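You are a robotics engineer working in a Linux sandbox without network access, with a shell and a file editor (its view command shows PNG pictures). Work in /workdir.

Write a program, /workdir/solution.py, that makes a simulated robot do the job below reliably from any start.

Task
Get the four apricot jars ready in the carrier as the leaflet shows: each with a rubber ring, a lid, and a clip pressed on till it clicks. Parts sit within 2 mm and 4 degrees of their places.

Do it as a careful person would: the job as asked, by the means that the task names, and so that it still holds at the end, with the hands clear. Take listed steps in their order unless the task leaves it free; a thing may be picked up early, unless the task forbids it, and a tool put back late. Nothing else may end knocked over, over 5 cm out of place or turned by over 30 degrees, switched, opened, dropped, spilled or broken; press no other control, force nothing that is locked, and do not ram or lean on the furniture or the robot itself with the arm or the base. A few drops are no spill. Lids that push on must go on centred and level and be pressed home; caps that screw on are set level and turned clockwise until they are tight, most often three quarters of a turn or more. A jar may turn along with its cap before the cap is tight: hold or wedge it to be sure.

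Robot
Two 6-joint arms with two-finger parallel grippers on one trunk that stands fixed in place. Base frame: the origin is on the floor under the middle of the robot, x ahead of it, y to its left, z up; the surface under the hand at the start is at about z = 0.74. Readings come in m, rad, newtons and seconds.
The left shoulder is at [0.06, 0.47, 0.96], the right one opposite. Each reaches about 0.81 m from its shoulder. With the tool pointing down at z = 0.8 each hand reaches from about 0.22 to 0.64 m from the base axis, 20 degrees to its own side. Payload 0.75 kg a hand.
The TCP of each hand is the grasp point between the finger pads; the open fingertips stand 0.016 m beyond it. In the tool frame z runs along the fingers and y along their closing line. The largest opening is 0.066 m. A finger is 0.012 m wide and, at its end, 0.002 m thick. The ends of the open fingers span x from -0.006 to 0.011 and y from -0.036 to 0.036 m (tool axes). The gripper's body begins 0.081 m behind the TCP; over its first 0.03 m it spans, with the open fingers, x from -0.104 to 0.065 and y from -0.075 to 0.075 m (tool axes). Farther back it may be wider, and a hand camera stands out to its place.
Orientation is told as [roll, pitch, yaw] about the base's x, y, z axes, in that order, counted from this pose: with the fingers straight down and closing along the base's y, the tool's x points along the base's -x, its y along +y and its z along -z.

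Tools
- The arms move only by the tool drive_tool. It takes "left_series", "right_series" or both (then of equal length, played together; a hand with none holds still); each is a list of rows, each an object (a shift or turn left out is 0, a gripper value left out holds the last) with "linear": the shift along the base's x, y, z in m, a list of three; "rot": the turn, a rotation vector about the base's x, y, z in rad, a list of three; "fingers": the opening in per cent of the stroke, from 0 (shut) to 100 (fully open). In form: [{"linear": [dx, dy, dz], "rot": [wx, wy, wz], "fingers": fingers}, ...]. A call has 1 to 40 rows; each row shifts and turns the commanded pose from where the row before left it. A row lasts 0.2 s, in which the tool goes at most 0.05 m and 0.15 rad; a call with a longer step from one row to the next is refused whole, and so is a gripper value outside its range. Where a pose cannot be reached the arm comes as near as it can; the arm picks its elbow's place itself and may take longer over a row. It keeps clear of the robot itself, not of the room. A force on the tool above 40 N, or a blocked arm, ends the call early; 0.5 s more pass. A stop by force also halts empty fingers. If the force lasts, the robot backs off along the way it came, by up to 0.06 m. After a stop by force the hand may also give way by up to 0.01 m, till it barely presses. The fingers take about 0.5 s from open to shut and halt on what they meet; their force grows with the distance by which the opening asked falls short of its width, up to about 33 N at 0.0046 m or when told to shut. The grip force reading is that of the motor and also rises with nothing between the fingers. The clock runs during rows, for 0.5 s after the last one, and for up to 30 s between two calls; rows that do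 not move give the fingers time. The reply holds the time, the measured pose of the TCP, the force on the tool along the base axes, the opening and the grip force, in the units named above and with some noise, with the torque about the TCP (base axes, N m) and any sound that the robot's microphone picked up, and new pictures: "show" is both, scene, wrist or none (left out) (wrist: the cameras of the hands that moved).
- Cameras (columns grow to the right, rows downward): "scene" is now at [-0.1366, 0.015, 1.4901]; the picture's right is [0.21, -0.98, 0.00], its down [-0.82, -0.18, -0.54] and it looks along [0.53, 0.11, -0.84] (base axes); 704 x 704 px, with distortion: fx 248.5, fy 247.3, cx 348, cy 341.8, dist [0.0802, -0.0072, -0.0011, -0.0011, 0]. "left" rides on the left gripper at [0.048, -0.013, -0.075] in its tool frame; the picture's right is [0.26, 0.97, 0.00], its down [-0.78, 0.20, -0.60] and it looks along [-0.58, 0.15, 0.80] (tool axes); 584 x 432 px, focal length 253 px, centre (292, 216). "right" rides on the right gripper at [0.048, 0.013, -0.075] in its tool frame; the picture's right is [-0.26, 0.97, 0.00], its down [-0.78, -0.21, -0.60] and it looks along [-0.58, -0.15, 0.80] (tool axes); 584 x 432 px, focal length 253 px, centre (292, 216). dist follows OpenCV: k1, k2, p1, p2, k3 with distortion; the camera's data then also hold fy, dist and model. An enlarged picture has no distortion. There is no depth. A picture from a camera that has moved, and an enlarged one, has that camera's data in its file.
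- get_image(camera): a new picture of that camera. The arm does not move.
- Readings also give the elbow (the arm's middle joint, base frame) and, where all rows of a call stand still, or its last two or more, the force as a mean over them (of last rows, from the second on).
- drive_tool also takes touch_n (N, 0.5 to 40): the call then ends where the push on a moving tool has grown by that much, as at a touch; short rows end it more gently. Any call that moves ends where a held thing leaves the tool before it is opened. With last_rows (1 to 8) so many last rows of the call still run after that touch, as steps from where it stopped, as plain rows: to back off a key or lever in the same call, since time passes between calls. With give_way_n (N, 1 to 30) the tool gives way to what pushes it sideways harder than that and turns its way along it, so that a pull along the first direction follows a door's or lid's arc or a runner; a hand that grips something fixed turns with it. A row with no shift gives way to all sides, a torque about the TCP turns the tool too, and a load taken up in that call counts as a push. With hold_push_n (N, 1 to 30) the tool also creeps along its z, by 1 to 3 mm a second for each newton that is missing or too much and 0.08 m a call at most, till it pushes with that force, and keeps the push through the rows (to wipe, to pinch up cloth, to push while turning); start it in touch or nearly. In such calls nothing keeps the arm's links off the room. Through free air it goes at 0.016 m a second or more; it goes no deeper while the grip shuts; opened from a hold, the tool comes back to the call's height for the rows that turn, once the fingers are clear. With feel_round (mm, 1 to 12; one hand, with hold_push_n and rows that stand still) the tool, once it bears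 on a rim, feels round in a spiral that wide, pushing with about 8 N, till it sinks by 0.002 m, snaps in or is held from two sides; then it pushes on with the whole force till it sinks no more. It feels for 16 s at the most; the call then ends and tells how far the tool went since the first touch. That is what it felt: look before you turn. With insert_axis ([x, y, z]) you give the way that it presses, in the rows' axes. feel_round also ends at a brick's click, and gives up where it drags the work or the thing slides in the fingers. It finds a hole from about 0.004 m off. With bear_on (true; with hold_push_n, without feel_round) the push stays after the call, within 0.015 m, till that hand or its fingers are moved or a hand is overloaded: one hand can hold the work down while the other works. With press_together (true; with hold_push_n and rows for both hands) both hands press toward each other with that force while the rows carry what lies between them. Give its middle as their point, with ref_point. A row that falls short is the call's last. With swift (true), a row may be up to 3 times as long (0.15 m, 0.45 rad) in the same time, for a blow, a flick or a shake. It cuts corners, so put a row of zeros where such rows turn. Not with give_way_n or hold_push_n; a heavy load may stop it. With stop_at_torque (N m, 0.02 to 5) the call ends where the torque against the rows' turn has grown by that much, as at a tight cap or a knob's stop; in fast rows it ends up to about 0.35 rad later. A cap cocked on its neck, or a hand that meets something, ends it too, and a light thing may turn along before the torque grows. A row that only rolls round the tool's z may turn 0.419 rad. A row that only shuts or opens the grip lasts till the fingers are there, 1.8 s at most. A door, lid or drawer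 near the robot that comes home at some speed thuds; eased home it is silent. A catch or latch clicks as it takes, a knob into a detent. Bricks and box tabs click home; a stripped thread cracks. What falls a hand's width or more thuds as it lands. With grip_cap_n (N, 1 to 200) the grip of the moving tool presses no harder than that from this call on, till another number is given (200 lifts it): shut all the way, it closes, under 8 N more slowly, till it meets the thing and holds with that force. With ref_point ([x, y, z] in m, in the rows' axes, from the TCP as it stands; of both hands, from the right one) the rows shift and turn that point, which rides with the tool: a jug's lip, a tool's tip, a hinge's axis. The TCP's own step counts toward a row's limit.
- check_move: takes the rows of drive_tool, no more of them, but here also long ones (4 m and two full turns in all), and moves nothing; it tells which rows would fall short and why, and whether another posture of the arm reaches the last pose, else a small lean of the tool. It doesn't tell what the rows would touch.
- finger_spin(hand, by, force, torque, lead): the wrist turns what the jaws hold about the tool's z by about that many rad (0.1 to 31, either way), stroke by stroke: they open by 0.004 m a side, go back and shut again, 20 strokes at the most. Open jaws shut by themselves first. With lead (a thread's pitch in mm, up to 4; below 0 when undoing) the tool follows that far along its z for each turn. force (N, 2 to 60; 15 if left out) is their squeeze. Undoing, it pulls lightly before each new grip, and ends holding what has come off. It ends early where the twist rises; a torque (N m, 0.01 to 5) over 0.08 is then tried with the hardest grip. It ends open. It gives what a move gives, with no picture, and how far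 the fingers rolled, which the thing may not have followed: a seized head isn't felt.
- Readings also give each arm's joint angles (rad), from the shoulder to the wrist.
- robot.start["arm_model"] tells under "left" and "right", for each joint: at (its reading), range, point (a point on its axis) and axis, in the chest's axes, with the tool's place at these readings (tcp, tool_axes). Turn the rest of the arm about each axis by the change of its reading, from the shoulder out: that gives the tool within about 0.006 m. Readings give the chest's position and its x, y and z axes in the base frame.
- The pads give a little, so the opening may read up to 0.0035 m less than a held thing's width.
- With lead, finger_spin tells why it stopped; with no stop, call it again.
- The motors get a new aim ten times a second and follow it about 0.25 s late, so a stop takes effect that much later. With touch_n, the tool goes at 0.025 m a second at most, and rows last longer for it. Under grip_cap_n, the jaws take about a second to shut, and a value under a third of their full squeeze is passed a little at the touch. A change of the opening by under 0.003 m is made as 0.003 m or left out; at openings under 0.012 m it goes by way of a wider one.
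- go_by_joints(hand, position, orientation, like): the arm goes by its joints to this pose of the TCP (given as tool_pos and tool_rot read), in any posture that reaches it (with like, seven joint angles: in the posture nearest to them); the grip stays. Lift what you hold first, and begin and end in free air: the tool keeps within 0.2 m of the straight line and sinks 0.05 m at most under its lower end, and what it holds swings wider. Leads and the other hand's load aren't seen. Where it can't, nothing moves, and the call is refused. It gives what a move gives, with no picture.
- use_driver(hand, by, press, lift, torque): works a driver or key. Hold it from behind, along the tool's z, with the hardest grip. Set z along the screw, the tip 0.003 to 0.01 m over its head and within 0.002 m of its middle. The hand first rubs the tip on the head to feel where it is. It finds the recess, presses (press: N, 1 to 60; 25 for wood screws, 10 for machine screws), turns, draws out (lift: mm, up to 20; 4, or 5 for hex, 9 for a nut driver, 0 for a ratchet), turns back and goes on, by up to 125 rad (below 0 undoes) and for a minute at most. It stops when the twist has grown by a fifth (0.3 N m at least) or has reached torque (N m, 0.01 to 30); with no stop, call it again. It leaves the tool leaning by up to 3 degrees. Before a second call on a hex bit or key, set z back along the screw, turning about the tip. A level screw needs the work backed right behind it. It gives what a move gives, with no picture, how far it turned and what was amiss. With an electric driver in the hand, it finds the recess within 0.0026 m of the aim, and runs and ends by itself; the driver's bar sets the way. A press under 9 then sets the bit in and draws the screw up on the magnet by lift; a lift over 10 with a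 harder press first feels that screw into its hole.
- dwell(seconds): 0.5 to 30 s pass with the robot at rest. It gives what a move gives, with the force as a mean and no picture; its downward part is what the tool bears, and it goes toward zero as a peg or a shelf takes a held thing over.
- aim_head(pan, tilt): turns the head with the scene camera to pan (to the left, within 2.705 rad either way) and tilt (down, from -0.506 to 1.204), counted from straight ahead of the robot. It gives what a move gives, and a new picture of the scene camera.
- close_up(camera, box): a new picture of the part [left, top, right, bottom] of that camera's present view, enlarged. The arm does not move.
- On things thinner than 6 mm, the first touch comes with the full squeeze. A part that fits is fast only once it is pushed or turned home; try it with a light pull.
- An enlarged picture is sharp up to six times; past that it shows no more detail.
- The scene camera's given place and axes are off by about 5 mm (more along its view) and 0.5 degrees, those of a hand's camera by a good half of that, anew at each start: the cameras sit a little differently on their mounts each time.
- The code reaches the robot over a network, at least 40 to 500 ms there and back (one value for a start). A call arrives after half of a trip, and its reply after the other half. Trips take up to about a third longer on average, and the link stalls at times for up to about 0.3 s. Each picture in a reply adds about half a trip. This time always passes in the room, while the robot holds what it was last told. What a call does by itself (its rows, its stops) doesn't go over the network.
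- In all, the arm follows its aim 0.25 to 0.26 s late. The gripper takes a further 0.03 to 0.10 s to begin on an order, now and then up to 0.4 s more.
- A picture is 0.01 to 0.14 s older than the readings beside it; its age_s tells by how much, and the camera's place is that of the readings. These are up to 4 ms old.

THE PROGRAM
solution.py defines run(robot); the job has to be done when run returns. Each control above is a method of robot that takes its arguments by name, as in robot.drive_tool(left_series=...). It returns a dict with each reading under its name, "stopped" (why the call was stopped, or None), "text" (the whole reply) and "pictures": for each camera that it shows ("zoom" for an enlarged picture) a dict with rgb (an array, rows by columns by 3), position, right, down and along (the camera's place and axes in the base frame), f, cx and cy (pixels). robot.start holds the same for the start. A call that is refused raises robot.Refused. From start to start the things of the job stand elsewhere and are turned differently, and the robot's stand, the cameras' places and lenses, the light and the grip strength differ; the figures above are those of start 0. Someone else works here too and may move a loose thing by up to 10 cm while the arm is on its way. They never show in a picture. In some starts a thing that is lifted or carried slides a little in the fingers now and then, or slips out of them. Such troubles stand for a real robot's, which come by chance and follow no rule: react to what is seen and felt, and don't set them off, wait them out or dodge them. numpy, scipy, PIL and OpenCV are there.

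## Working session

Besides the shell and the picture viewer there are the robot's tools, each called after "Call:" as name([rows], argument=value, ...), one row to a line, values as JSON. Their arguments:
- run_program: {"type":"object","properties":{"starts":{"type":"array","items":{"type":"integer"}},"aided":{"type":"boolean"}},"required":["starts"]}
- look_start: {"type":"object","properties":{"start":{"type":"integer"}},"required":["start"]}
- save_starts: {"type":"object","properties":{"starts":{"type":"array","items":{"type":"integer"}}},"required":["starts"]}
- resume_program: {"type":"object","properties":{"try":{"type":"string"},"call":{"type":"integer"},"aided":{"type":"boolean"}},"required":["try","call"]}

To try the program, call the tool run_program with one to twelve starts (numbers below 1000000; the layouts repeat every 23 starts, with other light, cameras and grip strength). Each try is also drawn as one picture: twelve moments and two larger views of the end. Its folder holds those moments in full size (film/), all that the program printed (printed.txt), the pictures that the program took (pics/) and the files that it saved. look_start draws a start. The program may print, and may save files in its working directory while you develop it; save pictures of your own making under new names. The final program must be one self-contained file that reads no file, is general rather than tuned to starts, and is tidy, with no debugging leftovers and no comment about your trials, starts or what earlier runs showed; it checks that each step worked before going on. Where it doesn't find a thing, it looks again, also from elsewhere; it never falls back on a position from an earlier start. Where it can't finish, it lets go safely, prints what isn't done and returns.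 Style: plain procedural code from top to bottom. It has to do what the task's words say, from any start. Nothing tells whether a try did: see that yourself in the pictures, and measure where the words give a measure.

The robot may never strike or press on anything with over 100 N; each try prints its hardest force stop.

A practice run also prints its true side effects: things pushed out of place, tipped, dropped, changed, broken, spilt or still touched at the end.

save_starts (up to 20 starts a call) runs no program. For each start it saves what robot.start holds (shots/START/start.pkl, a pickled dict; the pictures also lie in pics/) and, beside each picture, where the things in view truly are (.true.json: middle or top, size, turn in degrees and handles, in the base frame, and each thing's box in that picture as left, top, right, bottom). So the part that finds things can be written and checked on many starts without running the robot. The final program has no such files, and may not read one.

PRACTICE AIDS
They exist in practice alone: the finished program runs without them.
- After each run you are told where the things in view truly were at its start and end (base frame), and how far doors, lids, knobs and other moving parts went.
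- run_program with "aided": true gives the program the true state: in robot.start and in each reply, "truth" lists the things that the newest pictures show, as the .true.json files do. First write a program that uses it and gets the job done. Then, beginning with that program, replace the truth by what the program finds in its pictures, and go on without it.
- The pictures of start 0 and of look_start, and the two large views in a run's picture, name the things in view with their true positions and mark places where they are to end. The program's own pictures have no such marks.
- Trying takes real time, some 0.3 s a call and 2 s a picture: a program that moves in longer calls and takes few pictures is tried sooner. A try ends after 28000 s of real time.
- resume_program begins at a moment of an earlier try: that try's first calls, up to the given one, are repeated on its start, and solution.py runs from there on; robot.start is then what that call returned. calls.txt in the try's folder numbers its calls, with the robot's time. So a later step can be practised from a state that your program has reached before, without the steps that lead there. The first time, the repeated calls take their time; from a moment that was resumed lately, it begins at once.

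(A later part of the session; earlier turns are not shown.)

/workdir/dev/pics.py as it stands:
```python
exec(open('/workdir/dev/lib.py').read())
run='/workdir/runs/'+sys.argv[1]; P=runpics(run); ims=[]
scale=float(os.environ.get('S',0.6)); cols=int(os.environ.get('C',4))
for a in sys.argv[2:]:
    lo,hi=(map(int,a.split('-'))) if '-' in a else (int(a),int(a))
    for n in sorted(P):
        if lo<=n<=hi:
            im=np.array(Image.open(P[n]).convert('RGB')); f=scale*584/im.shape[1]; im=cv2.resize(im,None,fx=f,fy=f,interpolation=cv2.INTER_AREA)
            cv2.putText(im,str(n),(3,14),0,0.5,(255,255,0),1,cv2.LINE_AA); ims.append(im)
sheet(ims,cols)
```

```bash
cd /workdir && wc -l src/* && cat src/g_travel.py
```

```text
    86 src/a_head.py
    92 src/b_arm.py
   160 src/c_motion.py
   305 src/d_pictures.py
   215 src/e_shapes.py
   401 src/f_scene.py
   217 src/g_travel.py
   190 src/h_plan.py
   597 src/i_work.py
  2263 total


# ---------------------------------------------------------------- getting about

def swept_body(arm, opening=None):
    """Points on the hand and on what it holds, in the tool's frame."""
    body = hand_body(arm["opening"] if opening is None else opening)
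    if arm["load"] is None:
        return body
    held = KINDS[arm["load"]["kind"]]["body"]
    return np.vstack([body, carry(arm["hold"], held[::1 + len(held) // 250])])


def raised(arm, q, height, pull):
    """The joints for a tool pose that lies higher, and nearer to the shoulder by a share of that."""
    tool = tool_at(arm, q)
    toward = unit((SHOULDER[arm["hand"]] - tool[:3, 3]) * [1, 1, 0])
    return np.clip(joints_for(arm, shift(*height * (Z + pull * toward)) @ tool), JOINT_LOW - 0.02, JOINT_HIGH + 0.02)


def travel(s, arm, goal, opening=None, floor=0.0):
    """Goes to a posture by the lowest way that leaves ample room, or else just enough: up, across and down."""
    relief, body = relief_of(s, arm["load"], floor), swept_body(arm, opening)
    if parked(arm):
        regain_aim(s, arm)

    def room(start, end):
        q = np.linspace(start, end, int(np.abs(end - start).max() / 0.025) + 2)
        torques = shoulder_torque(arm["hand"], q, burden(arm))
        overloaded = (torques[1:] > SHOULDER_LIMIT + 0.15).any() and end[1] < start[1]
        return clearance(relief, tool_at(arm, q), body) - arm["doubt"] - overloaded

    def rungs(q):
        found = [(0, q, room(q, q)[0])]
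        for height, pull in zip(*grid((0.03, 0.06, 0.09, 0.12, 0.16, 0.21), (0.4, 0))):
            up = raised(arm, q, height, pull)
            way = room(q, up)
            if way[:, NEAR].min() > min(way[0, NEAR] - 0.002, 0.008):
                found.append((height, up, way[-1]))
        return found

    ways = [(a + b, up, down, np.minimum(over_start, over_goal))
            for ups in [rungs(arm["q"])] for b, down, over_goal in rungs(goal) for a, up, over_start in ups]
    for margin, spare in ((WIDE, 0.025), (NEAR, 0.012)):
        for _, up, down, ends in sorted(ways, key=lambda way: way[0]):
            if ends[margin] > spare and room(up, down)[:, margin].min() > spare:
                corners = [q for q, end in ((up, arm["q"]), (down, goal)) if q is not end]
                return move(s, arm, [q for q in corners for _ in range(2)] + [goal], fingers=opening)
    raise Mishap("no clear way for the %s arm" % arm["hand"])


def way_out(tool):
    """The direction along the pads that is nearest to straight up."""
    return unit(Z - tool[2, 1] * tool[:3, 1])


def lifted(tool, height):
    return shift(*np.multiply.outer(way_out(tool), height)) @ tool


def clear_above(s, arm, tool, opening=None):
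    """The lowest pose over a tool pose from which the arm can travel."""
    tools = lifted(tool, np.arange(0, 0.2, 0.006))
    room = clearance(relief_of(s, arm["load"]), tools, swept_body(arm, opening))[:, NEAR]
    return tools[(room > 0.014 + arm["doubt"]).argmax()]


def approach(s, arm, tool, opening=None):
    travel(s, arm, joints_for(arm, clear_above(s, arm, tool, opening)), opening)
    glide(s, arm, tool)


def skirt_carrier(s, arm, tool):
    """Takes a load round the carrier, as far as the arm reaches, until the way to a tool pose is not across it."""
    middle = s["carrier"][:3, 3]
    start, end = [(pose @ arm["hold"])[:3, 3] - middle for pose in (tool_now(arm), tool)]
    first, last = np.arctan2(start[1], -start[0]), np.arctan2(end[1], -end[0])
    round_by = np.sign(last - first) * max(0, abs(last - first) - 45 * DEG)
    count = int(np.ceil(abs(round_by) / (60 * DEG) - 0.15))
    postures = np.linspace(arm["q"], joints_for(arm, tool), count + 1)[1:]
    for angle, pose in zip(np.linspace(first, first + round_by, count + 1)[1:], tool_at(arm, postures)):
        place = middle + [-0.16 * np.cos(angle), 0.16 * np.sin(angle), start[2]]
        q = joints_for(arm, clear_above(s, arm, shift(*place - (pose @ arm["hold"])[:3, 3]) @ pose))
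        if posture_costs(q) < 1.5:
            travel(s, arm, q)


def withdraw(s, arm):
    """Lifts the hand straight out from among the things."""
    for _ in range(4):
        tool = clear_above(s, arm, tool_now(arm))
        if apart(tool, tool_now(arm)) < 0.007:
            return
        glide(s, arm, tool)
    raise Mishap("the %s hand does not come free" % arm["hand"])


def haul(s, arm):
    """Drags a load that is too far out to be lifted toward the shoulder, with its near end raised like a sledge's."""
    tool = tool_now(arm)
    if shoulder_torque(arm["hand"], arm["q"], burden(arm)) > SHOULDER_LIMIT:
        inward = unit((SHOULDER[arm["hand"]] - tool[:3, 3]) * [1, 1, 0])
        tools = np.array([nudged(tool, np.r_[far * inward, min(7 * far, 0.2) * np.cross(inward, Z)])
                          for far in np.arange(0.01, 0.2, 0.01)])
        rise = np.maximum.accumulate(0.003 - clearance(relief_of(s, arm["load"]), tools, swept_body(arm))[:, 0])
        q = joints_for(arm, shift(0, 0, rise) @ tools)
        end = (shoulder_torque(arm["hand"], q, burden(arm)) < SHOULDER_LIMIT - 0.3).argmax()
        if rise[end] > 0.045:
            raise Mishap("there is no room to draw the %s nearer" % arm["load"]["kind"])
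        move(s, arm, q[:end + 1], 0.3)
        note("hauled", end + 1, mm(rise[:end + 1]), mm(gap(tool_at(arm, q[end]), tool_now(arm))), last(arm))


def park_joints(hand):
    side = np.sign(SHOULDER[hand][1])
    return solve_joints(hand, leaning([0.26, 0.53 * side, 1.08], 0.3 * side, 0.15))


def parked(arm):
    return np.abs(arm["q"] - park_joints(arm["hand"])).max() < 0.1


def park(s, arm, floor=0.0):
    if not parked(arm):
        withdraw(s, arm)
        travel(s, arm, park_joints(arm["hand"]), floor=floor)


def posture_costs(q):
    """Infinite where a joint is out of range, and high where the arm is stretched or the wrist is awkward."""
    strains = [8 * (q[..., 1] - 1.08), 5 * (0.95 - q[..., 2]), np.abs(q[..., 3]) - 1.2, 2 * (0.6 - q[..., 4]),
               np.abs(q[..., 5]) - 2.4]
    return np.where(joint_room(q) > 0, (np.maximum(0, strains) ** 2).sum(0), np.inf)


def looking_postures(s, arm, points, distances, spare):
    """Postures in the clear from which the hand's camera sees one of some points, above its fingers.

    Gives their joints, and the direction of sight for each.
    """
    which, swing, tilt, roll, distance = grid(range(len(points)), np.arange(-75, 76, 25) * DEG,
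                                              np.arange(-15, 76, 15) * DEG, np.arange(0, 360, 30) * DEG, distances)
    targets = points[which]
    tools = leaning(targets.T, bearing(arm["hand"], targets.T) + swing, tilt, roll)
    gaze = (tools @ arm["mount"])[:, :3, :3] @ unit(np.array([0, -0.4, 1]))
    tools[:, :3, 3] -= gaze * distance[:, None] + tools[:, :3, :3] @ arm["mount"][:3, 3]
    q = joints_for(arm, tools)
    good = np.flatnonzero((joint_room(q) > 0.05) & (gaze[:, 2] < -0.55) & (np.abs(q[:, 3]) < 1.8))
    good = good[clearance(relief_of(s), tools[good], hand_body(STROKE))[:, NEAR] > spare + arm["doubt"]]
    return q[good], gaze[good]


# ---------------------------------------------------------------- calibrating the arms

def sight_board(s, view, board, reaches):
    """The board's pose in the frame of a hand's camera, with its weights; None if unclear."""
    spread = np.array([0.01] * 3 + [0.1] * 3)
    board, information, share, hits = fit_pose([view], board_shape, board, spread, reaches, s["board"])
    if share < 0.35 or hits < 80:
        return None
    covariance = 3 * np.linalg.inv(information + np.diag(spread ** -2))
    weights = np.linalg.cholesky(np.linalg.inv(covariance + np.diag([0.0002 ** 2] * 3 + [0.0005 ** 2] * 3))).T
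    return {"q": view["q"], "board": inv(view["pose"]) @ board, "weights": weights}


def fit_errors(s, arm, sightings):
    """Fits the arm's errors to its sightings of the board; gives each sighting's misfit."""
    q = np.array([sighting["q"] for sighting in sightings])

    def misfits(errors):
        cameras = tool_at(arm, q, errors) @ mount(arm, errors)
        return np.concatenate([sighting["weights"] @ gap(s["board"], camera @ sighting["board"])
                               for sighting, camera in zip(sightings, cameras)])

    for width in (30, 10, 4, 2, 2):
        miss, slope = jacobian(misfits, arm["errors"])
        sizes = np.sqrt((miss.reshape(-1, 6) ** 2).mean(1))
        weight = np.repeat(1 / (1 + (sizes / max(width, np.median(sizes))) ** 2) ** 2, 6)
        arm["errors"] = arm["errors"] - np.linalg.solve(
            slope.T @ (weight[:, None] * slope) + np.diag(ERROR_SIZES ** -2),
            slope.T @ (weight * miss) + arm["errors"] / ERROR_SIZES ** 2)
    return sizes


def unlike_postures(s, arm, count):
    """Postures for looking at the board that are as unlike each other as may be."""
    side = np.sign(SHOULDER[arm["hand"]][1])
    points = carry(s["board"], np.array([[-0.03, side * y, 0] for y in (0, 0.1, 0.2)]))
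    q, gaze = looking_postures(s, arm, points, (0.22, 0.28), 0.02)
    q = q[gaze[:, 2] < -0.65]
    scaled, chosen = q * [3, 2, 2, 1.5, 1.5, 0.8], [np.abs(q - np.median(q, axis=0)).sum(1).argmin()]
    while len(chosen) < count:
        chosen.append(np.linalg.norm(scaled[:, None] - scaled[chosen], axis=2).min(1).argmax())
    return sorted(q[chosen], key=lambda posture: posture[5])


def calibrate(s, arm, count):
    """Looks at the board from some postures, and fits the arm's errors to what is seen."""
    postures, spread = unlike_postures(s, arm, count), np.array([0.002] * 3 + [0.055] * 3)
    views, sightings, arm["errors"] = [], [], np.zeros(len(ERROR_SIZES))
    for posture in postures:
        travel(s, arm, posture)
        view = hand_view(s, arm)
        board = search_pose(view, board_shape, s["board"], view["pose"][:3, 3], spread, (5, 3, 2), 2000, 200)
        sightings.append(sight_board(s, view, board, (5, 4, 3, 2, 1.5)))
        views.append(dict(view, maps={}))
    for reaches in (None, (3, 2, 1.5), (1.5, 1.5)):
        if reaches:
            views = [dict(view, pose=tool_at(arm, view["q"]) @ mount(arm)) for view in views]
            sightings = [sight_board(s, screened(s, view), s["board"], reaches) for view in views]
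        sightings = [sighting for sighting in sightings if sighting]
        if len(sightings) < 5:
            return
        sizes = fit_errors(s, arm, sightings)
    note("calibrated", arm["hand"], len(sizes), np.round(np.sort(sizes)[[len(sizes) // 2, -2, -1]], 1))
    if (sizes < 3).sum() >= 8:
        arm["doubt"] = CALIBRATED
```

```bash
cd /workdir && sed -n 156,190p runs/043_start95/calls.txt | cut -c1-260; ls runs/043_start95 runs/043_start95/pics | head -80; S=0.5 C=5 python3 dev/pics.py 043_start95 158-186
```

```text
156 357.9 s drive_tool
157 363.6 s drive_tool
158 363.8 s close_up
159 364.0 s close_up
160 364.2 s close_up
161 368.3 s go_by_joints
162 372.6 s drive_tool
163 372.8 s close_up
164 376.8 s drive_tool
165 378.5 s drive_tool
166 378.7 s close_up
167 380.3 s drive_tool
168 382.4 s drive_tool
169 384.1 s drive_tool
170 385.9 s drive_tool
171 390.0 s drive_tool
172 391.8 s drive_tool
173 392.0 s close_up
174 393.7 s drive_tool
175 395.8 s drive_tool
176 397.4 s drive_tool
177 399.9 s drive_tool
178 401.9 s drive_tool
179 403.6 s drive_tool
180 404.7 s drive_tool
181 405.9 s drive_tool
182 408.2 s drive_tool
183 411.9 s drive_tool
184 412.1 s close_up
185 416.6 s drive_tool
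186 416.8 s close_up
187 417.1 s close_up
188 417.3 s close_up
189 421.3 s go_by_joints
190 425.8 s drive_tool
runs/043_start95:
calls.txt
film
film.png
pics
printed.txt
solution.py

runs/043_start95/pics:
000_left.json
000_left.png
000_right.json
000_right.png
000_scene.json
000_scene.png
006_scene.json
006_scene.png
007_zoom.json
007_zoom.png
008_zoom.json
008_zoom.png
009_zoom.json
009_zoom.png
010_zoom.json
010_zoom.png
011_zoom.json
011_zoom.png
012_zoom.json
012_zoom.png
013_zoom.json
013_zoom.png
018_left.json
018_left.png
020_left.json
020_left.png
023_left.json
023_left.png
025_left.json
025_left.png
028_left.json
028_left.png
031_left.json
031_left.png
033_left.json
033_left.png
036_left.json
036_left.png
039_left.json
039_left.png
043_left.json
043_left.png
046_left.json
046_left.png
048_left.json
048_left.png
051_left.json
051_left.png
053_left.json
053_left.png
056_zoom.json
056_zoom.png
057_zoom.json
057_zoom.png
058_zoom.json
058_zoom.png
063_right.json
063_right.png
066_right.json
066_right.png
068_right.json
068_right.png
071_right.json
071_right.png
073_right.json
073_right.png
077_right.json
077_right.png
080_right.json
080_right.png
082_right.json
```

```bash
cd /workdir && cat src/i_work.py
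```

```text
# ---------------------------------------------------------------- measuring from close by

# How far a held part may be from its planned hold, along and about the tool's axes (in mm and mrad): for the
# search, and for the fit, where the edges weigh more than they are worth. A ring swings about its pinched wall.
STIFF_SEARCH = (1.5, 0.8, 1.5, 10, 20, 10)
GIVES = {"jar": (STIFF_SEARCH, (0.5, 0.3, 0.3, 3, 6, 3)),
         "ring": ((1, 1, 1, 80, 80, 80), (0.3, 0.3, 0.1, 100, 100, 100)),
         "lid": (STIFF_SEARCH, (3, 1, 3, 20, 40, 20)),
         "clip": (STIFF_SEARCH, (3, 1, 3, 20, 40, 20))}


def look_at(s, arm, point, size, subject=None, then=None, elsewhere=False):
    """A close view from a hand's camera of what lies within a distance of a point."""
    q, gaze = looking_postures(s, arm, point[None], 0.075 + 2 * size + np.array([0, 0.04, 0.09]), 0.01)
    if not len(q):
        raise Mishap("the %s arm cannot look there" % arm["hand"])
    eyes = (tool_at(arm, q) @ mount(arm))[:, :3, 3]
    marks = point + 0.6 * min(size, 0.04) * spokes(6)
    rays = marks[:, None] + np.linspace(0.2, 1, 14)[:, None] * (eyes[:, None, None] - marks[:, None])
    blocked = (rays[..., 2] < relief_of(s, subject)[cells_of(rays)][..., 0]).any(2).mean(1)
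    costs = (posture_costs(q) + 8 * blocked + 25 * (gaze[:, 2] + 0.87) ** 2 + 10 * np.linalg.norm(eyes - point, axis=1)
             + 0.15 * np.abs(q - (arm["q"] if then is None else then)).sum(1))
    if elsewhere:
        costs += 10 * (gaze @ unit(point - (tool_now(arm) @ mount(arm))[:3, 3]) > np.cos(25 * DEG))
    travel(s, arm, q[costs.argmin()], STROKE)
    return hand_view(s, arm, around(point, size + 0.012))


def measured(view, kind, guesses, slack):
    """The pose near one of some guesses that suits a view best, and its merit.

    A round part that seems to lie nearly level is taken as level, unless that suits the view less well.
    """
    pose = max((refined(view, kind, guess, slack) for guess in guesses), key=lambda pose: merit(view, kind, pose))
    best, axis = merit(view, kind, pose), pose[:3, 2]
    true_axis = unit(axis * ([0, 0, 1] if abs(axis[2]) > 0.7 else [1, 1, 0]))
    if kind != "clip" and axis @ true_axis > np.cos(6 * DEG):
        level = nudged(pose, np.r_[0, 0, 0, np.cross(axis, true_axis)])
        level = fit_pose([view], KINDS[kind]["shape"], level, [0.003] * 3 + [1e-4, 1e-4, 0.05], (5, 3, 2, 1.5, 1.5))[0]
        if merit(view, kind, level) > best - 0.04:
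            return level, max(best, merit(view, kind, level))
    return pose, best


def untilted(s, view, ring, quality):
    """A ring's pose on its jar. The lip hides the far side of a ring that sits flat, which can make it seem tilted."""
    flat = fit_seated(view, "ring", seat_pose(s, "ring", ring["pocket"]))[0]
    misled = not sits(s, ring, ring["pocket"]) and merit(view, "ring", flat) > max(0.46, quality - 0.2)
    return flat if misled else ring["pose"]


def close_look(s, arm, thing, then=None):
    """Measures a thing from close by, trying other ways for it to lie as well; False if two views do not show it."""
    kind, centre = thing["kind"], centre_of(thing)
    for elsewhere in (False, True):
        view = screened(s, look_at(s, arm, centre, KINDS[kind]["size"] + 0.004, thing, then, elsewhere), thing)
        pose, quality = measured(view, kind, [thing["pose"]], 1)
        if thing["pocket"] is None or quality < KINDS[kind]["least merit"]:
            cell = max(2, round(0.0013 * pixels_per_metre(view, centre)))
            others = sweep(view, kind, body_of(thing)[:, 2].min(), around(centre, 0.014), cell, thing["fallen"])
            others = [other for other in others if overlap(thing, {"kind": kind, "pose": other})]
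            pose, quality = measured(view, kind, [pose, thing["pose"]] + others[:6], 1.5)
        if kind == "ring" and thing["pocket"] is not None:
            pose = untilted(s, view, dict(thing, pose=pose), quality)
        note("see", kind, "%.2f" % quality, "moved", mm(centre_of(dict(thing, pose=pose)) - centre), vs(s, dict(thing, pose=pose)), shot(view, kind, pose))
        if quality > 0.45:
            thing["pose"] = pose
            return True
    return False


def still_there(s, arm, thing):
    """Measures a thing once more from the hand over it. It lies as before, unless the view says otherwise."""
    kind = thing["kind"]
    view = screened(s, hand_view(s, arm, around(centre_of(thing), KINDS[kind]["size"] + 0.004)), thing)
    kept, (turned, quality) = refined(view, kind, thing["pose"], 0.8, 0.01), measured(view, kind, [thing["pose"]], 1)
    pose = turned if quality > max(0.55, merit(view, kind, kept) + 0.07) else kept
    note("hover", kind, "%.2f/%.2f" % (merit(view, kind, kept), quality), "moved", mm(centre_of(dict(thing, pose=pose)) - centre_of(thing)), vs(s, dict(thing, pose=pose)), shot(view, kind, pose))
    if merit(view, kind, pose) < 0.34:
        return False
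    thing["pose"] = pose
    return True


def fit_held(view, kind, hold):
    """The hold that suits a view best, if the part has only moved between the pads as its kind does in a firm grip."""
    model, (search, give) = KINDS[kind], np.array(GIVES[kind]) / 1000
    view, pivot = dict(view, pose=inv(view["tool"]) @ view["pose"]), carry(inv(hold), PAD)[0]
    centre, start = carry(hold, model["centre"])[0], hold @ shift(*pivot)
    view, cell = cropped(view, centre, model["size"] + 0.014), max(2, round(0.0013 * pixels_per_metre(view, centre)))

    def shape(eye):
        return model["shape"](eye + pivot) - np.r_[pivot, np.zeros(8)]

    found = search_pose(view, shape, start, PAD, search, sorted({cell, (cell + 1) // 2, 2, 1})[::-1])
    return fit_pose([view], shape, found, give, (3, 2, 2, 1.5, 1.5), start)[0] @ shift(*-pivot)


def measure_hold(arm, view):
    """Measures how the hand holds its load, which may have slid; False if the view does not show it."""
    kind, guess = arm["load"]["kind"], view["tool"] @ arm["hold"]
    kept = view["tool"] @ fit_held(view, kind, arm["hold"])
    slid = max((refined(view, kind, guess, slack) for slack in (0.7, 2, 4)), key=lambda pose: merit(view, kind, pose))
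    pose = slid if merit(view, kind, slid) > merit(view, kind, kept) + 0.13 else kept
    note("hold", kind, "%.2f/%.2f" % (merit(view, kind, kept), merit(view, kind, slid)), mm(gap(arm["hold"], inv(view["tool"]) @ pose)), vs(DEV["s"], dict(arm["load"], pose=pose)), shot(view, kind, pose))
    if merit(view, kind, pose) < 0.33:
        return False
    arm["hold"], arm["load"]["pose"] = inv(view["tool"]) @ pose, pose
    return True


def seat_offset(s, view, kind, pocket):
    """How far a close view shows the part that is to bear a new one from where it is known to be."""
    base = seated(s, KINDS[kind]["bases"][-1], pocket)
    pose, _, share, hits = fit_seated(screened(s, view, base), base["kind"], base["pose"])
    note("base", base["kind"], "%.2f" % share, hits, mm(pose[:3, 3] - base["pose"][:3, 3]), vs(s, dict(base, pose=pose)), shot(view, "base " + base["kind"], pose))
    if kind == "clip" and hits >= 20 and share < 0.55 - 0.08 * s["tries"][kind, pocket]:
        raise Mishap("the lid is not seen under the clip")
    return (pose - base["pose"])[:3, 3] * (hits >= 30 and share > 0.45)


def look_under_clip(s, arm, pocket):
    """Measures how the lid and the ring lie under a clip that has clicked, and so is centred on the jar."""
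    jar, ring, lid, clip = stack_on(s, pocket)
    view = screened(s, look_at(s, arm, centre_of(clip), KINDS["clip"]["size"] + 0.004, clip), jar)
    seen = fit_seated(view, "clip", clip["pose"])[0]
    seen, _, clip_share, _ = fit_pose([view], clip_shape, seen, [0.002] * 3 + [1e-4, 1e-4, 0.04], (3, 2, 1.5, 1.5))
    note("under clip", "%.2f" % clip_share, mm(seen[:3, 3] - clip["pose"][:3, 3]), shot(view, "clip", seen))
    view = hiding(view, [carry(seen, facet) for facet in CLIP_FACETS], 0.0005)
    for part in (lid, ring):
        flush = shift(*seen[:3, 3] + (KINDS[part["kind"]]["seat"] - KINDS["clip"]["seat"]) * Z)
        pose, _, share, hits = fit_seated(view, part["kind"], flush)
        if min(share, clip_share) > 0.4 and hits >= 10:
            part["pose"] = shift(*jar["pose"][:3, 3] + KINDS[part["kind"]]["seat"] * Z) @ inv(flush) @ pose
        note("under", part["kind"], "%.2f" % share, hits, mm((pose - flush)[:2, 3]), "TRUE", true_seat(s, part["kind"], pocket).split(" tilt")[0], "jar", true_seat(s, "jar", pocket).split(" tilt")[0], shot(view, part["kind"], pose))
        view = hiding(view, [carry(pose, KINDS[part["kind"]]["body"][::3])], 0)


def search_around(s, kind):
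    """Looks over the table and between the jars with the hands' cameras until a missing part of a kind is found."""
    x, y = grid((-0.2, -0.07, 0.06, 0.19), np.arange(-0.4, 0.5, 0.16))
    points = np.vstack([carry(s["board"], np.c_[x, y, 0 * x]), carry(s["carrier"], 0.04 * spokes(4) + 0.03 * Z)])
    for point in sorted(points, key=lambda point: np.linalg.norm(point - s["last seen"])):
        arm = s["left" if point[1] > 0 else "right"]
        use_only(s, arm)
        view = look_at(s, arm, point, 0.11)
        view = hiding(view, [carry(s["leaflet"], LEAFLET_CORNERS)]
                      + [body_of(thing)[::9] for thing in s["things"] if thing["kind"] != "jar" or kind == "jar"])
        known = len(s["things"])
        discover(s, view, kind, around(point, 0.13), 3, True)
        if len(s["things"]) > known:
            return


def use_only(s, arm):
    for hand in HANDS:
        if s[hand] is not arm:
            park(s, s[hand])


# ---------------------------------------------------------------- taking and setting down

CAUGHT = 0.0035


def gripping(arm):
    """Whether the opening fits the load. A clip's leg is too thin to tell."""
    return -0.0045 < arm["opening"] - arm["grip"]["width"] < 0.004


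def hover_over(plan):
    """The planned tool pose, lifted until the fingertips are just above the thing."""
    tips = carry(plan["tool"], hand_body(plan["grip"]["opening"])[:16])
    return lifted(plan["tool"], body_of(plan["thing"])[:, 2].max() + 0.005 - tips[:, 2].min())


def grasp(s, plan):
    """Comes down around a thing and shuts the fingers on it."""
    arm, thing, grip = plan["arm"], plan["thing"], plan["grip"]
    model, hold = KINDS[thing["kind"]], inv(grip["tool"])
    depth = 0.0005 if thing["kind"] == "ring" else 0
    if not (land(s, arm, hover_over(plan), PAD, 0.001, 0.002)
            and land(s, arm, lifted(plan["tool"], -depth), PAD, 0.0008, 0.0011)):
        raise Mishap("the fingers do not come down around the " + thing["kind"])
    set_fingers(s, arm, 0)
    note("shut", last(arm), mm(gap(plan["tool"], tool_now(arm))))
    arm.update(load=thing, hold=hold, origin=thing["pose"], grip=grip, goal=plan["goal"],
               push=-model["weight"], push_at=carry(hold, model["centre"])[0])
    if not gripping(arm):
        let_go(s, arm)
        raise Mishap("the fingers missed the " + thing["kind"])


def let_go(s, arm):
    relax(s, arm)
    set_fingers(s, arm, arm["grip"]["opening"])
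    arm["load"] = None
    withdraw(s, arm)


def reach_for(s, plan):
    """Brings the open hand over a thing. Should the plan fail, the next one is to take a different grip."""
    if plan["choice"]:
        hand, grip, version = plan["choice"]
        plan["thing"]["failed"][hand, grip] += 1
        plan["thing"]["failed"][hand, :, version] += 1
    use_only(s, plan["arm"])
    approach(s, plan["arm"], hover_over(plan), plan["grip"]["opening"])


def pick(s, plan):
    """Makes sure that a thing is still there, takes it with the planned grip and lifts it clear."""
    arm, thing = plan["arm"], plan["thing"]
    relative = inv(thing["pose"]) @ plan["tool"]
    reach_for(s, plan)
    if not still_there(s, arm, thing):
        raise Mishap("the %s is no longer there" % thing["kind"])
    if apart(plan["tool"], thing["pose"] @ relative) > 0.006:
        raise Mishap("the %s has moved" % thing["kind"])
    grasp(s, dict(plan, tool=thing["pose"] @ relative))
    haul(s, arm)
    withdraw(s, arm)


def way_down(arm, relief, goal, pocket):
    """The best poses by which the load can come to a goal, and what speaks against them."""
    kind = arm["load"]["kind"]
    versions = (levelled(kind, goal) @ SPINS[kind])[:, None]
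    ways = shift(0, 0, [0.02, 0.008, 0.001]) @ versions if pocket is None else versions @ WAYS_ON[kind]
    tools = shift(0, 0, 0.002) @ ways[:, -1] @ inv(arm["hold"])
    costs = tool_costs(arm, relief, tools, arm["grip"]["opening"], burden(arm))
    return ways[costs.argmin()], costs.min()


def line_up(s, arm, goal, pocket):
    """Carries the load over its goal, measures both there, and gives the tool's poses on the way down."""
    thing, relief = arm["load"], relief_of(s, arm["load"])
    model, on_jar = KINDS[thing["kind"]], pocket is not None and thing["kind"] != "jar"
    for _ in range(3):
        way, cost = way_down(arm, relief, goal, pocket)
        if np.isinf(cost):
            raise Mishap("the %s cannot be set down there as it is held" % thing["kind"])
        if thing["kind"] != "jar":
            skirt_carrier(s, arm, way[0] @ inv(arm["hold"]))
        approach(s, arm, way[0] @ inv(arm["hold"]))
        points = around(carry(way[0], model["centre"])[0], model["size"] + 0.004)
        if on_jar:
            points = np.vstack([points, around(goal[:3, 3], 0.038)])
        hold, view = arm["hold"], hand_view(s, arm, points)
        if not (gripping(arm) and (measure_hold(arm, view) or not arm["grip"]["seats"])):
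            raise Mishap("the %s is not seen in the hand" % thing["kind"])
        if apart(hold, arm["hold"]) < 0.006:
            break
    if on_jar:
        view = hiding(view, [body_of(thing)[::9]] * (thing["kind"] != "ring"))
        way = shift(*seat_offset(s, view, thing["kind"], pocket)) @ way
    tools = way @ inv(arm["hold"])
    tools[-1, 2, 3] += np.clip(0.001 - clearance(relief, tools[-1:], hand_body(arm["grip"]["opening"]))[0, 0], 0, 0.004)
    return tools


def put_on_record(thing, pose, pocket):
    thing.update({"pose": pose, "pocket": pocket, "least merit": KINDS[thing["kind"]]["least merit"]})


def deliver(s, arm, goal, pocket):
    """Sets the load down at a goal: its seat in a pocket, or a place on the table."""
    thing, tools = arm["load"], line_up(s, arm, goal, pocket)
    snaps = pocket is not None and thing["kind"] == "clip"
    steps = tools[:-1] if snaps else tools
    for count, tool in enumerate(steps, 1):
        across, upright = (0.0005, 0.001) if count == len(steps) and pocket is not None else (0.001, 0.002)
        if not land(s, arm, tool, arm["hold"][:3, 3], across, upright):
            raise Mishap("the %s does not go into its place" % thing["kind"])
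    note("at goal", mm(carry(tool_now(arm), arm["hold"][:3, 3])[0] - carry(tool, arm["hold"][:3, 3])[0]), last(arm))
    if snaps:
        thing["clicked"] = snap_on(s, arm, *tools[-2:])
    put_on_record(thing, goal.copy(), pocket)
    let_go(s, arm)


def press_home(s, arm, tool, point, most):
    """Presses down with a point of the tool's frame, harder and harder, until a clip clicks.

    Gives how far over its place the point has stayed; the press is given up at once if that is far.
    """
    arm["push_at"], s["heard"] = point, ""
    glide(s, arm, tool)
    for force in range(2, most + 1, 3):
        arm["push"] = force
        try:
            drive(s, arm, aims_for(arm, [joints_for(arm, shift(0, 0, -0.003) @ tool)]), 0.2)
        except Mishap:
            break
        note("press", force, mm(carry(tool_now(arm), point)[0] - carry(tool, point)[0]), last(arm), quiet="snap" not in s["heard"] and 2 < force < most - 2)
        if "snap" in s["heard"] or (carry(tool_now(arm), point) - carry(tool, point))[0, 2] > CAUGHT:
            break
    height = (carry(tool_now(arm), point) - carry(tool, point))[0, 2]
    relax(s, arm)
    return height


def snap_on(s, arm, over, down):
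    """Presses the held clip onto its jar; True if it clicks. If a hook catches on the lid, it goes a little aside."""
    point, along = arm["hold"][:3, 3], (down @ arm["hold"])[:3, 0]
    for aside in (0, 0.0009, -0.0009, 0.0018, -0.0018):
        if aside and not land(s, arm, shift(*aside * along) @ over, point, 0.0005, 0.0015):
            break
        if press_home(s, arm, shift(*aside * along) @ down, point, 23) < CAUGHT or "snap" in s["heard"]:
            return "snap" in s["heard"]
    raise Mishap("the clip does not pass over the lid")


def press_again(s, clip):
    """Presses a clip that is on its jar, but has not clicked, with the tips of the shut fingers in its valley."""
    versions = clip["pose"] @ spin(2, np.array([70, 80, 90, 100, 110, 250, 260, 270, 280, 290]) * DEG)
    tools = versions[:, None] @ np.array([tip_grip(0.002 * Z, tilt) for tilt in LEANS])
    arm, tool = easiest(s, tools.reshape(-1, 4, 4), 0)
    tip = carry(inv(tool), clip["pose"][:3, 3] + 0.002 * Z)[0]
    approach(s, arm, lifted(tool, 0.014), 0)
    if land(s, arm, lifted(tool, 0.005), tip, 0.0007, 0.0015):
        press_home(s, arm, tool, tip, 44)
        clip["clicked"] = "snap" in s["heard"]
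    withdraw(s, arm)
    return arm


def recentre(s, pocket, parts, twist=0.0):
    """Pinches a jar and its parts flush, shifts them to the middle of their pocket and turns them back by an angle.

    Gives the arm that did it.
    """
    plan = plan_pinch(s, pocket, parts)
    arm, jar, middle = plan["arm"], plan["thing"], seat_pose(s, "jar", pocket)[:3, 3]
    reach_for(s, plan)
    grasp(s, plan)
    tool = tool_now(arm)
    for part in stack_on(s, pocket):
        part["pose"] = shift(*-tool[:2, 1] * carry(inv(tool), centre_of(part))[0, 1]) @ part["pose"]
    base = jar["pose"][:3, 3]
    goal = shift(*middle + 0.001 * Z) @ spin(2, -twist) @ shift(*-base) @ tool
    note("recentre", parts[-1]["kind"], pocket, mm(middle - base), "twist %.1f" % (twist / DEG), arm["hand"], "tilt %.0f" % (np.arccos(-tool[2, 2]) / DEG), "closing", np.round(tool[:2, 1], 2), last(arm))
    try:
        land(s, arm, goal, carry(inv(tool), base)[0], 0.0004, 0.0012)
        shift_stack(s, pocket, middle - base)
    finally:
        let_go(s, arm)
    return arm


def put_back(s, arm):
    """Sets the load down where it came from or, where it is held too differently for that, on the table."""
    thing, relief = arm["load"], relief_of(s, arm["load"])
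    arm["push"] = -burden(arm)
    haul(s, arm)
    withdraw(s, arm)
    way, cost = way_down(arm, relief, arm["origin"], None)
    if np.isinf(cost):
        held = tool_now(arm) @ arm["hold"]
        lies = np.vstack([STOPOVER_LIES[thing["kind"]], turns(12) @ shift(*-held[:3, 3]) @ held])
        goals = stopovers(s, relief, thing["kind"], lies)
        way, cost = min([(way, cost)] + [way_down(arm, relief, goal, None) for goal in goals], key=lambda pair: pair[1])
    tools = way @ inv(arm["hold"])
    approach(s, arm, tools[0])
    glide(s, arm, tools[-1])
    thing["pose"] = way[-1]
    let_go(s, arm)


def recover(s):
    """Empties the hands after a mishap, and parks them by a high way, since things may have moved.

    A part that was lost over its goal is first looked for there.
    """
    for arm in (s[hand] for hand in HANDS if s[hand]["load"] is not None):
        set_fingers(s, arm, 0)
        if gripping(arm):
            put_back(s, arm)
        else:
            s["last seen"], arm["load"]["pose"] = tool_now(arm)[:3, 3], arm["goal"]
            if np.hypot(*(s["last seen"] - centre_of(arm["load"]))[:2]) > 0.05:
                forget(s, arm["load"])
            arm.update(load=None, push=0.0)
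    for hand in HANDS:
        s[hand]["trim"] = np.zeros(6)
        park(s, s[hand], s["board"][2, 3] + 0.115)


# ---------------------------------------------------------------- the job

MOST_STEPS, MOST_TRIES = 160, 16


def nearer_arm(s, thing):
    return s["left" if centre_of(thing)[1] > 0 else "right"]


def loose_parts(s, kind):
    return [thing for thing in of_kind(s, kind) if thing["pocket"] is None]


def next_part(s, kind, pocket):
    """The handiest loose part of a kind, measured from close by. One that lies over the pocket comes first."""
    if not loose_parts(s, kind):
        s["mirages"] = []
        s["tries"][kind, pocket] += MOST_TRIES // 4
        search_around(s, kind)
    loose = loose_parts(s, kind)
    if not loose:
        raise Mishap("no %s is found" % kind)
    loose = [thing for thing in loose if over_pocket(s, thing, pocket)] or loose
    plan = plan_hop(s, loose, pocket)
    thing = plan["thing"] if plan else loose[s["tries"][kind, pocket] % len(loose)]
    arm = plan["arm"] if plan else nearer_arm(s, thing)
    use_only(s, arm)
    s["last seen"] = centre_of(thing)
    if not close_look(s, arm, thing, plan and joints_for(arm, plan["tool"])):
        forget(s, thing)
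        s["mirages"].append(thing)
        raise Mishap("the %s is not where it seemed to be" % kind)
    return thing


def off_seat(s, thing, pocket):
    """How far a part is from its seat sideways and in height, how much it tilts, and how much a clip is turned."""
    miss = inv(seat_pose(s, thing["kind"], pocket)) @ thing["pose"]
    twist = np.arctan(miss[1, 0] / miss[0, 0]) if thing["kind"] == "clip" else 0.0
    return np.hypot(*miss[:2, 3]), abs(miss[2, 3]), np.arccos(np.clip(miss[2, 2], -1, 1)), twist


def spread_of(s, pocket):
    """How far the parts in a pocket are, at the worst, from its middle or from their jar's."""
    places = np.array([part["pose"][:2, 3] for part in stack_on(s, pocket)])
    return np.linalg.norm(np.vstack([places - places[0], places - seat_pose(s, "jar", pocket)[:2, 3]]), axis=1).max()


def sits(s, thing, pocket):
    return np.less(off_seat(s, thing, pocket)[:3], [0.005, 0.003, 4.5 * DEG]).all()


def lies_askew(s, thing, pocket):
    """Whether a ring or a lid is so near its seat that a pinch can bring it there."""
    return thing["kind"] in ("ring", "lid") and np.less(off_seat(s, thing, pocket)[:3], [0.01, 0.013, 25 * DEG]).all()


def inspect(s, arm, thing):
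    """Makes sure from close by that a part sits on its seat."""
    kind = thing["kind"]
    if not (close_look(s, arm, thing) or thing["clicked"]):
        forget(s, thing)
        raise Mishap("the %s is not where it was put" % kind)
    note("inspect", kind, mm(off_seat(s, thing, thing["pocket"])[:2]), "%.1f" % (off_seat(s, thing, thing["pocket"])[2] / DEG), "TRUE", true_seat(s, kind, thing["pocket"]))
    if not (thing["clicked"] or sits(s, thing, thing["pocket"])):
        thing["pocket"] = None
        raise Mishap("the %s does not sit right" % kind)


def bring(s, kind, pocket):
    """Brings a part of a kind to its seat in a pocket, or to a place on the table on the way there."""
    thing = next_part(s, kind, pocket)
    if kind != "clip" and sits(s, thing, pocket):
        return put_on_record(thing, thing["pose"], pocket)
    if lies_askew(s, thing, pocket) and s["tries"][kind, pocket] % 4:
        arm = recentre(s, pocket, [thing])
        put_on_record(thing, seat_pose(s, kind, pocket), pocket)
    else:
        plan = plan_hop(s, [thing], pocket)
        if plan is None:
            raise Mishap("no grip reaches the " + kind)
        arm = plan["arm"]
        note("PLAN", kind, pocket, where(s, thing), arm["hand"], *plan["choice"][1:], "tilt %.0f cost %.1f" % (np.arccos(-plan["tool"][2, 2]) / DEG, plan["cost"]), "seat" if plan["pocket"] is not None else where(s, dict(thing, pose=plan["goal"])))
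        pick(s, plan)
        deliver(s, arm, plan["goal"], plan["pocket"])
        thing["failed"] *= 0
    if thing["clicked"]:
        look_under_clip(s, arm, pocket)
    elif thing["pocket"] is not None:
        inspect(s, arm, thing)


def mend(s, pocket):
    """Sets right what the last survey showed to be amiss in a pocket; False if there is nothing.

    The limits are tight at first, and widen with each try, so that a part is not moved to and fro for ever.
    """
    top = stack_on(s, pocket)[-1]
    kind, (across, _, _, twist) = top["kind"], off_seat(s, top, pocket)
    mends = s["mends"][kind, pocket]
    allowed = (0.001 if kind == "clip" else 0.0017) + 0.00007 * mends
    if mends >= MOST_TRIES:
        return False
    s["mends"][kind, pocket] += 1
    if top["merit"] <= top["least merit"]:
        inspect(s, nearer_arm(s, top), top)
        top["least merit"] = min(KINDS[kind]["least merit"], 0.85 * top["merit"])
    elif kind == "clip" and not top["clicked"] and across < 0.0018 and mends % 3 < 2:
        arm = press_again(s, top)
        if top["clicked"]:
            look_under_clip(s, arm, pocket)
    elif kind == "clip" and not top["clicked"]:
        top["pocket"] = None
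        bring(s, kind, pocket)
    elif spread_of(s, pocket) > allowed or abs(twist) > (2.2 + 0.1 * mends) * DEG:
        arm = recentre(s, pocket, stack_on(s, pocket), twist)
        if top["clicked"]:
            look_under_clip(s, arm, pocket)
    else:
        s["mends"][kind, pocket] = mends
        return False
    return True


def take_step(s):
    """Looks at how things stand and does what comes next: jars, rings, lids, clips. False if nothing is left to do."""
    use_only(s, None)
    survey(s)
    for hand in HANDS:
        if s[hand]["doubt"] > CALIBRATED:
            s["tries"][hand] += 1
            calibrate(s, s[hand], 10 + 4 * s["tries"][hand])
            return s[hand]["doubt"] == CALIBRATED or s["tries"][hand] < 5
    if any(mend(s, pocket) for pocket in open_stacks(s)):
        return True
    for layer, kind in enumerate(KINDS):
        for pocket in range(len(POCKETS)):
            if len(stack_on(s, pocket)) == layer and s["tries"][kind, pocket] < MOST_TRIES:
                s["tries"][kind, pocket] += 1
                bring(s, kind, pocket)
                return True
    return False


def work(s):
    """Takes step after step. After a mishap the hands are emptied first; if that fails time after time, it ends.

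    A fit that breaks down on a poor picture counts as a mishap, too.
    """
    setbacks = 0
    for _ in range(MOST_STEPS):
        try:
            if setbacks:
                recover(s)
                setbacks = 0
            note(snapshot(s), quiet=True)
            if not take_step(s):
                return
        except (Mishap, ValueError, cv2.error) as mishap:
            print("Setback:", mishap)
            setbacks += 1
            if setbacks > 6:
                return


def abandon(s, arm):
    """Lowers the load until it touches something, lets it go there and lifts the hand."""
    series = arm["hand"] + "_series"
    command(s, "drive_tool", touch_n=8, **{series: [{"linear": [0, 0, -0.01]}] * 30})
    set_fingers(s, arm, arm["grip"]["opening"])
    command(s, "drive_tool", **{series: [{"linear": [0, 0, 0.02]}] * 6})


def shortcomings(s):
    found = []
    for pocket, name in enumerate(POCKET_NAMES):
        for kind in KINDS:
            part = seated(s, kind, pocket)
            if part is None:
                found.append("the %s pocket has no %s" % (name, kind))
            elif kind == "clip" and not part["clicked"]:
                found.append("the %s clip has not clicked" % name)
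            elif kind == "clip" and (spread_of(s, pocket) > 0.002 or abs(off_seat(s, part, pocket)[3]) > 4 * DEG):
                found.append("the parts in the %s pocket are off their places" % name)
    return found


def run(robot):
    start = robot.start
    s = {"robot": robot, "heard": "", "things": [], "mirages": [], "tries": Counter(), "mends": Counter(),
         "chance": np.random.default_rng(0),
         "scene": new_view(start["pictures"]["scene"], stated_pose(start["pictures"]["scene"]))}
    s.update({hand: new_arm(start, hand) for hand in HANDS})
    take_readings(s, start)
    try:
        for hand in HANDS:
            regain_aim(s, s[hand])
            move(s, s[hand], [park_joints(hand)])
        find_board(s)
        work(s)
        for hand in HANDS:
            if s[hand]["load"] is not None:
                abandon(s, s[hand])
    except Mishap as mishap:
        print("Stopped:", mishap)
    left = shortcomings(s)
    print("Not done: " + "; ".join(left) if left else "All four jars are ready in the carrier.")
```

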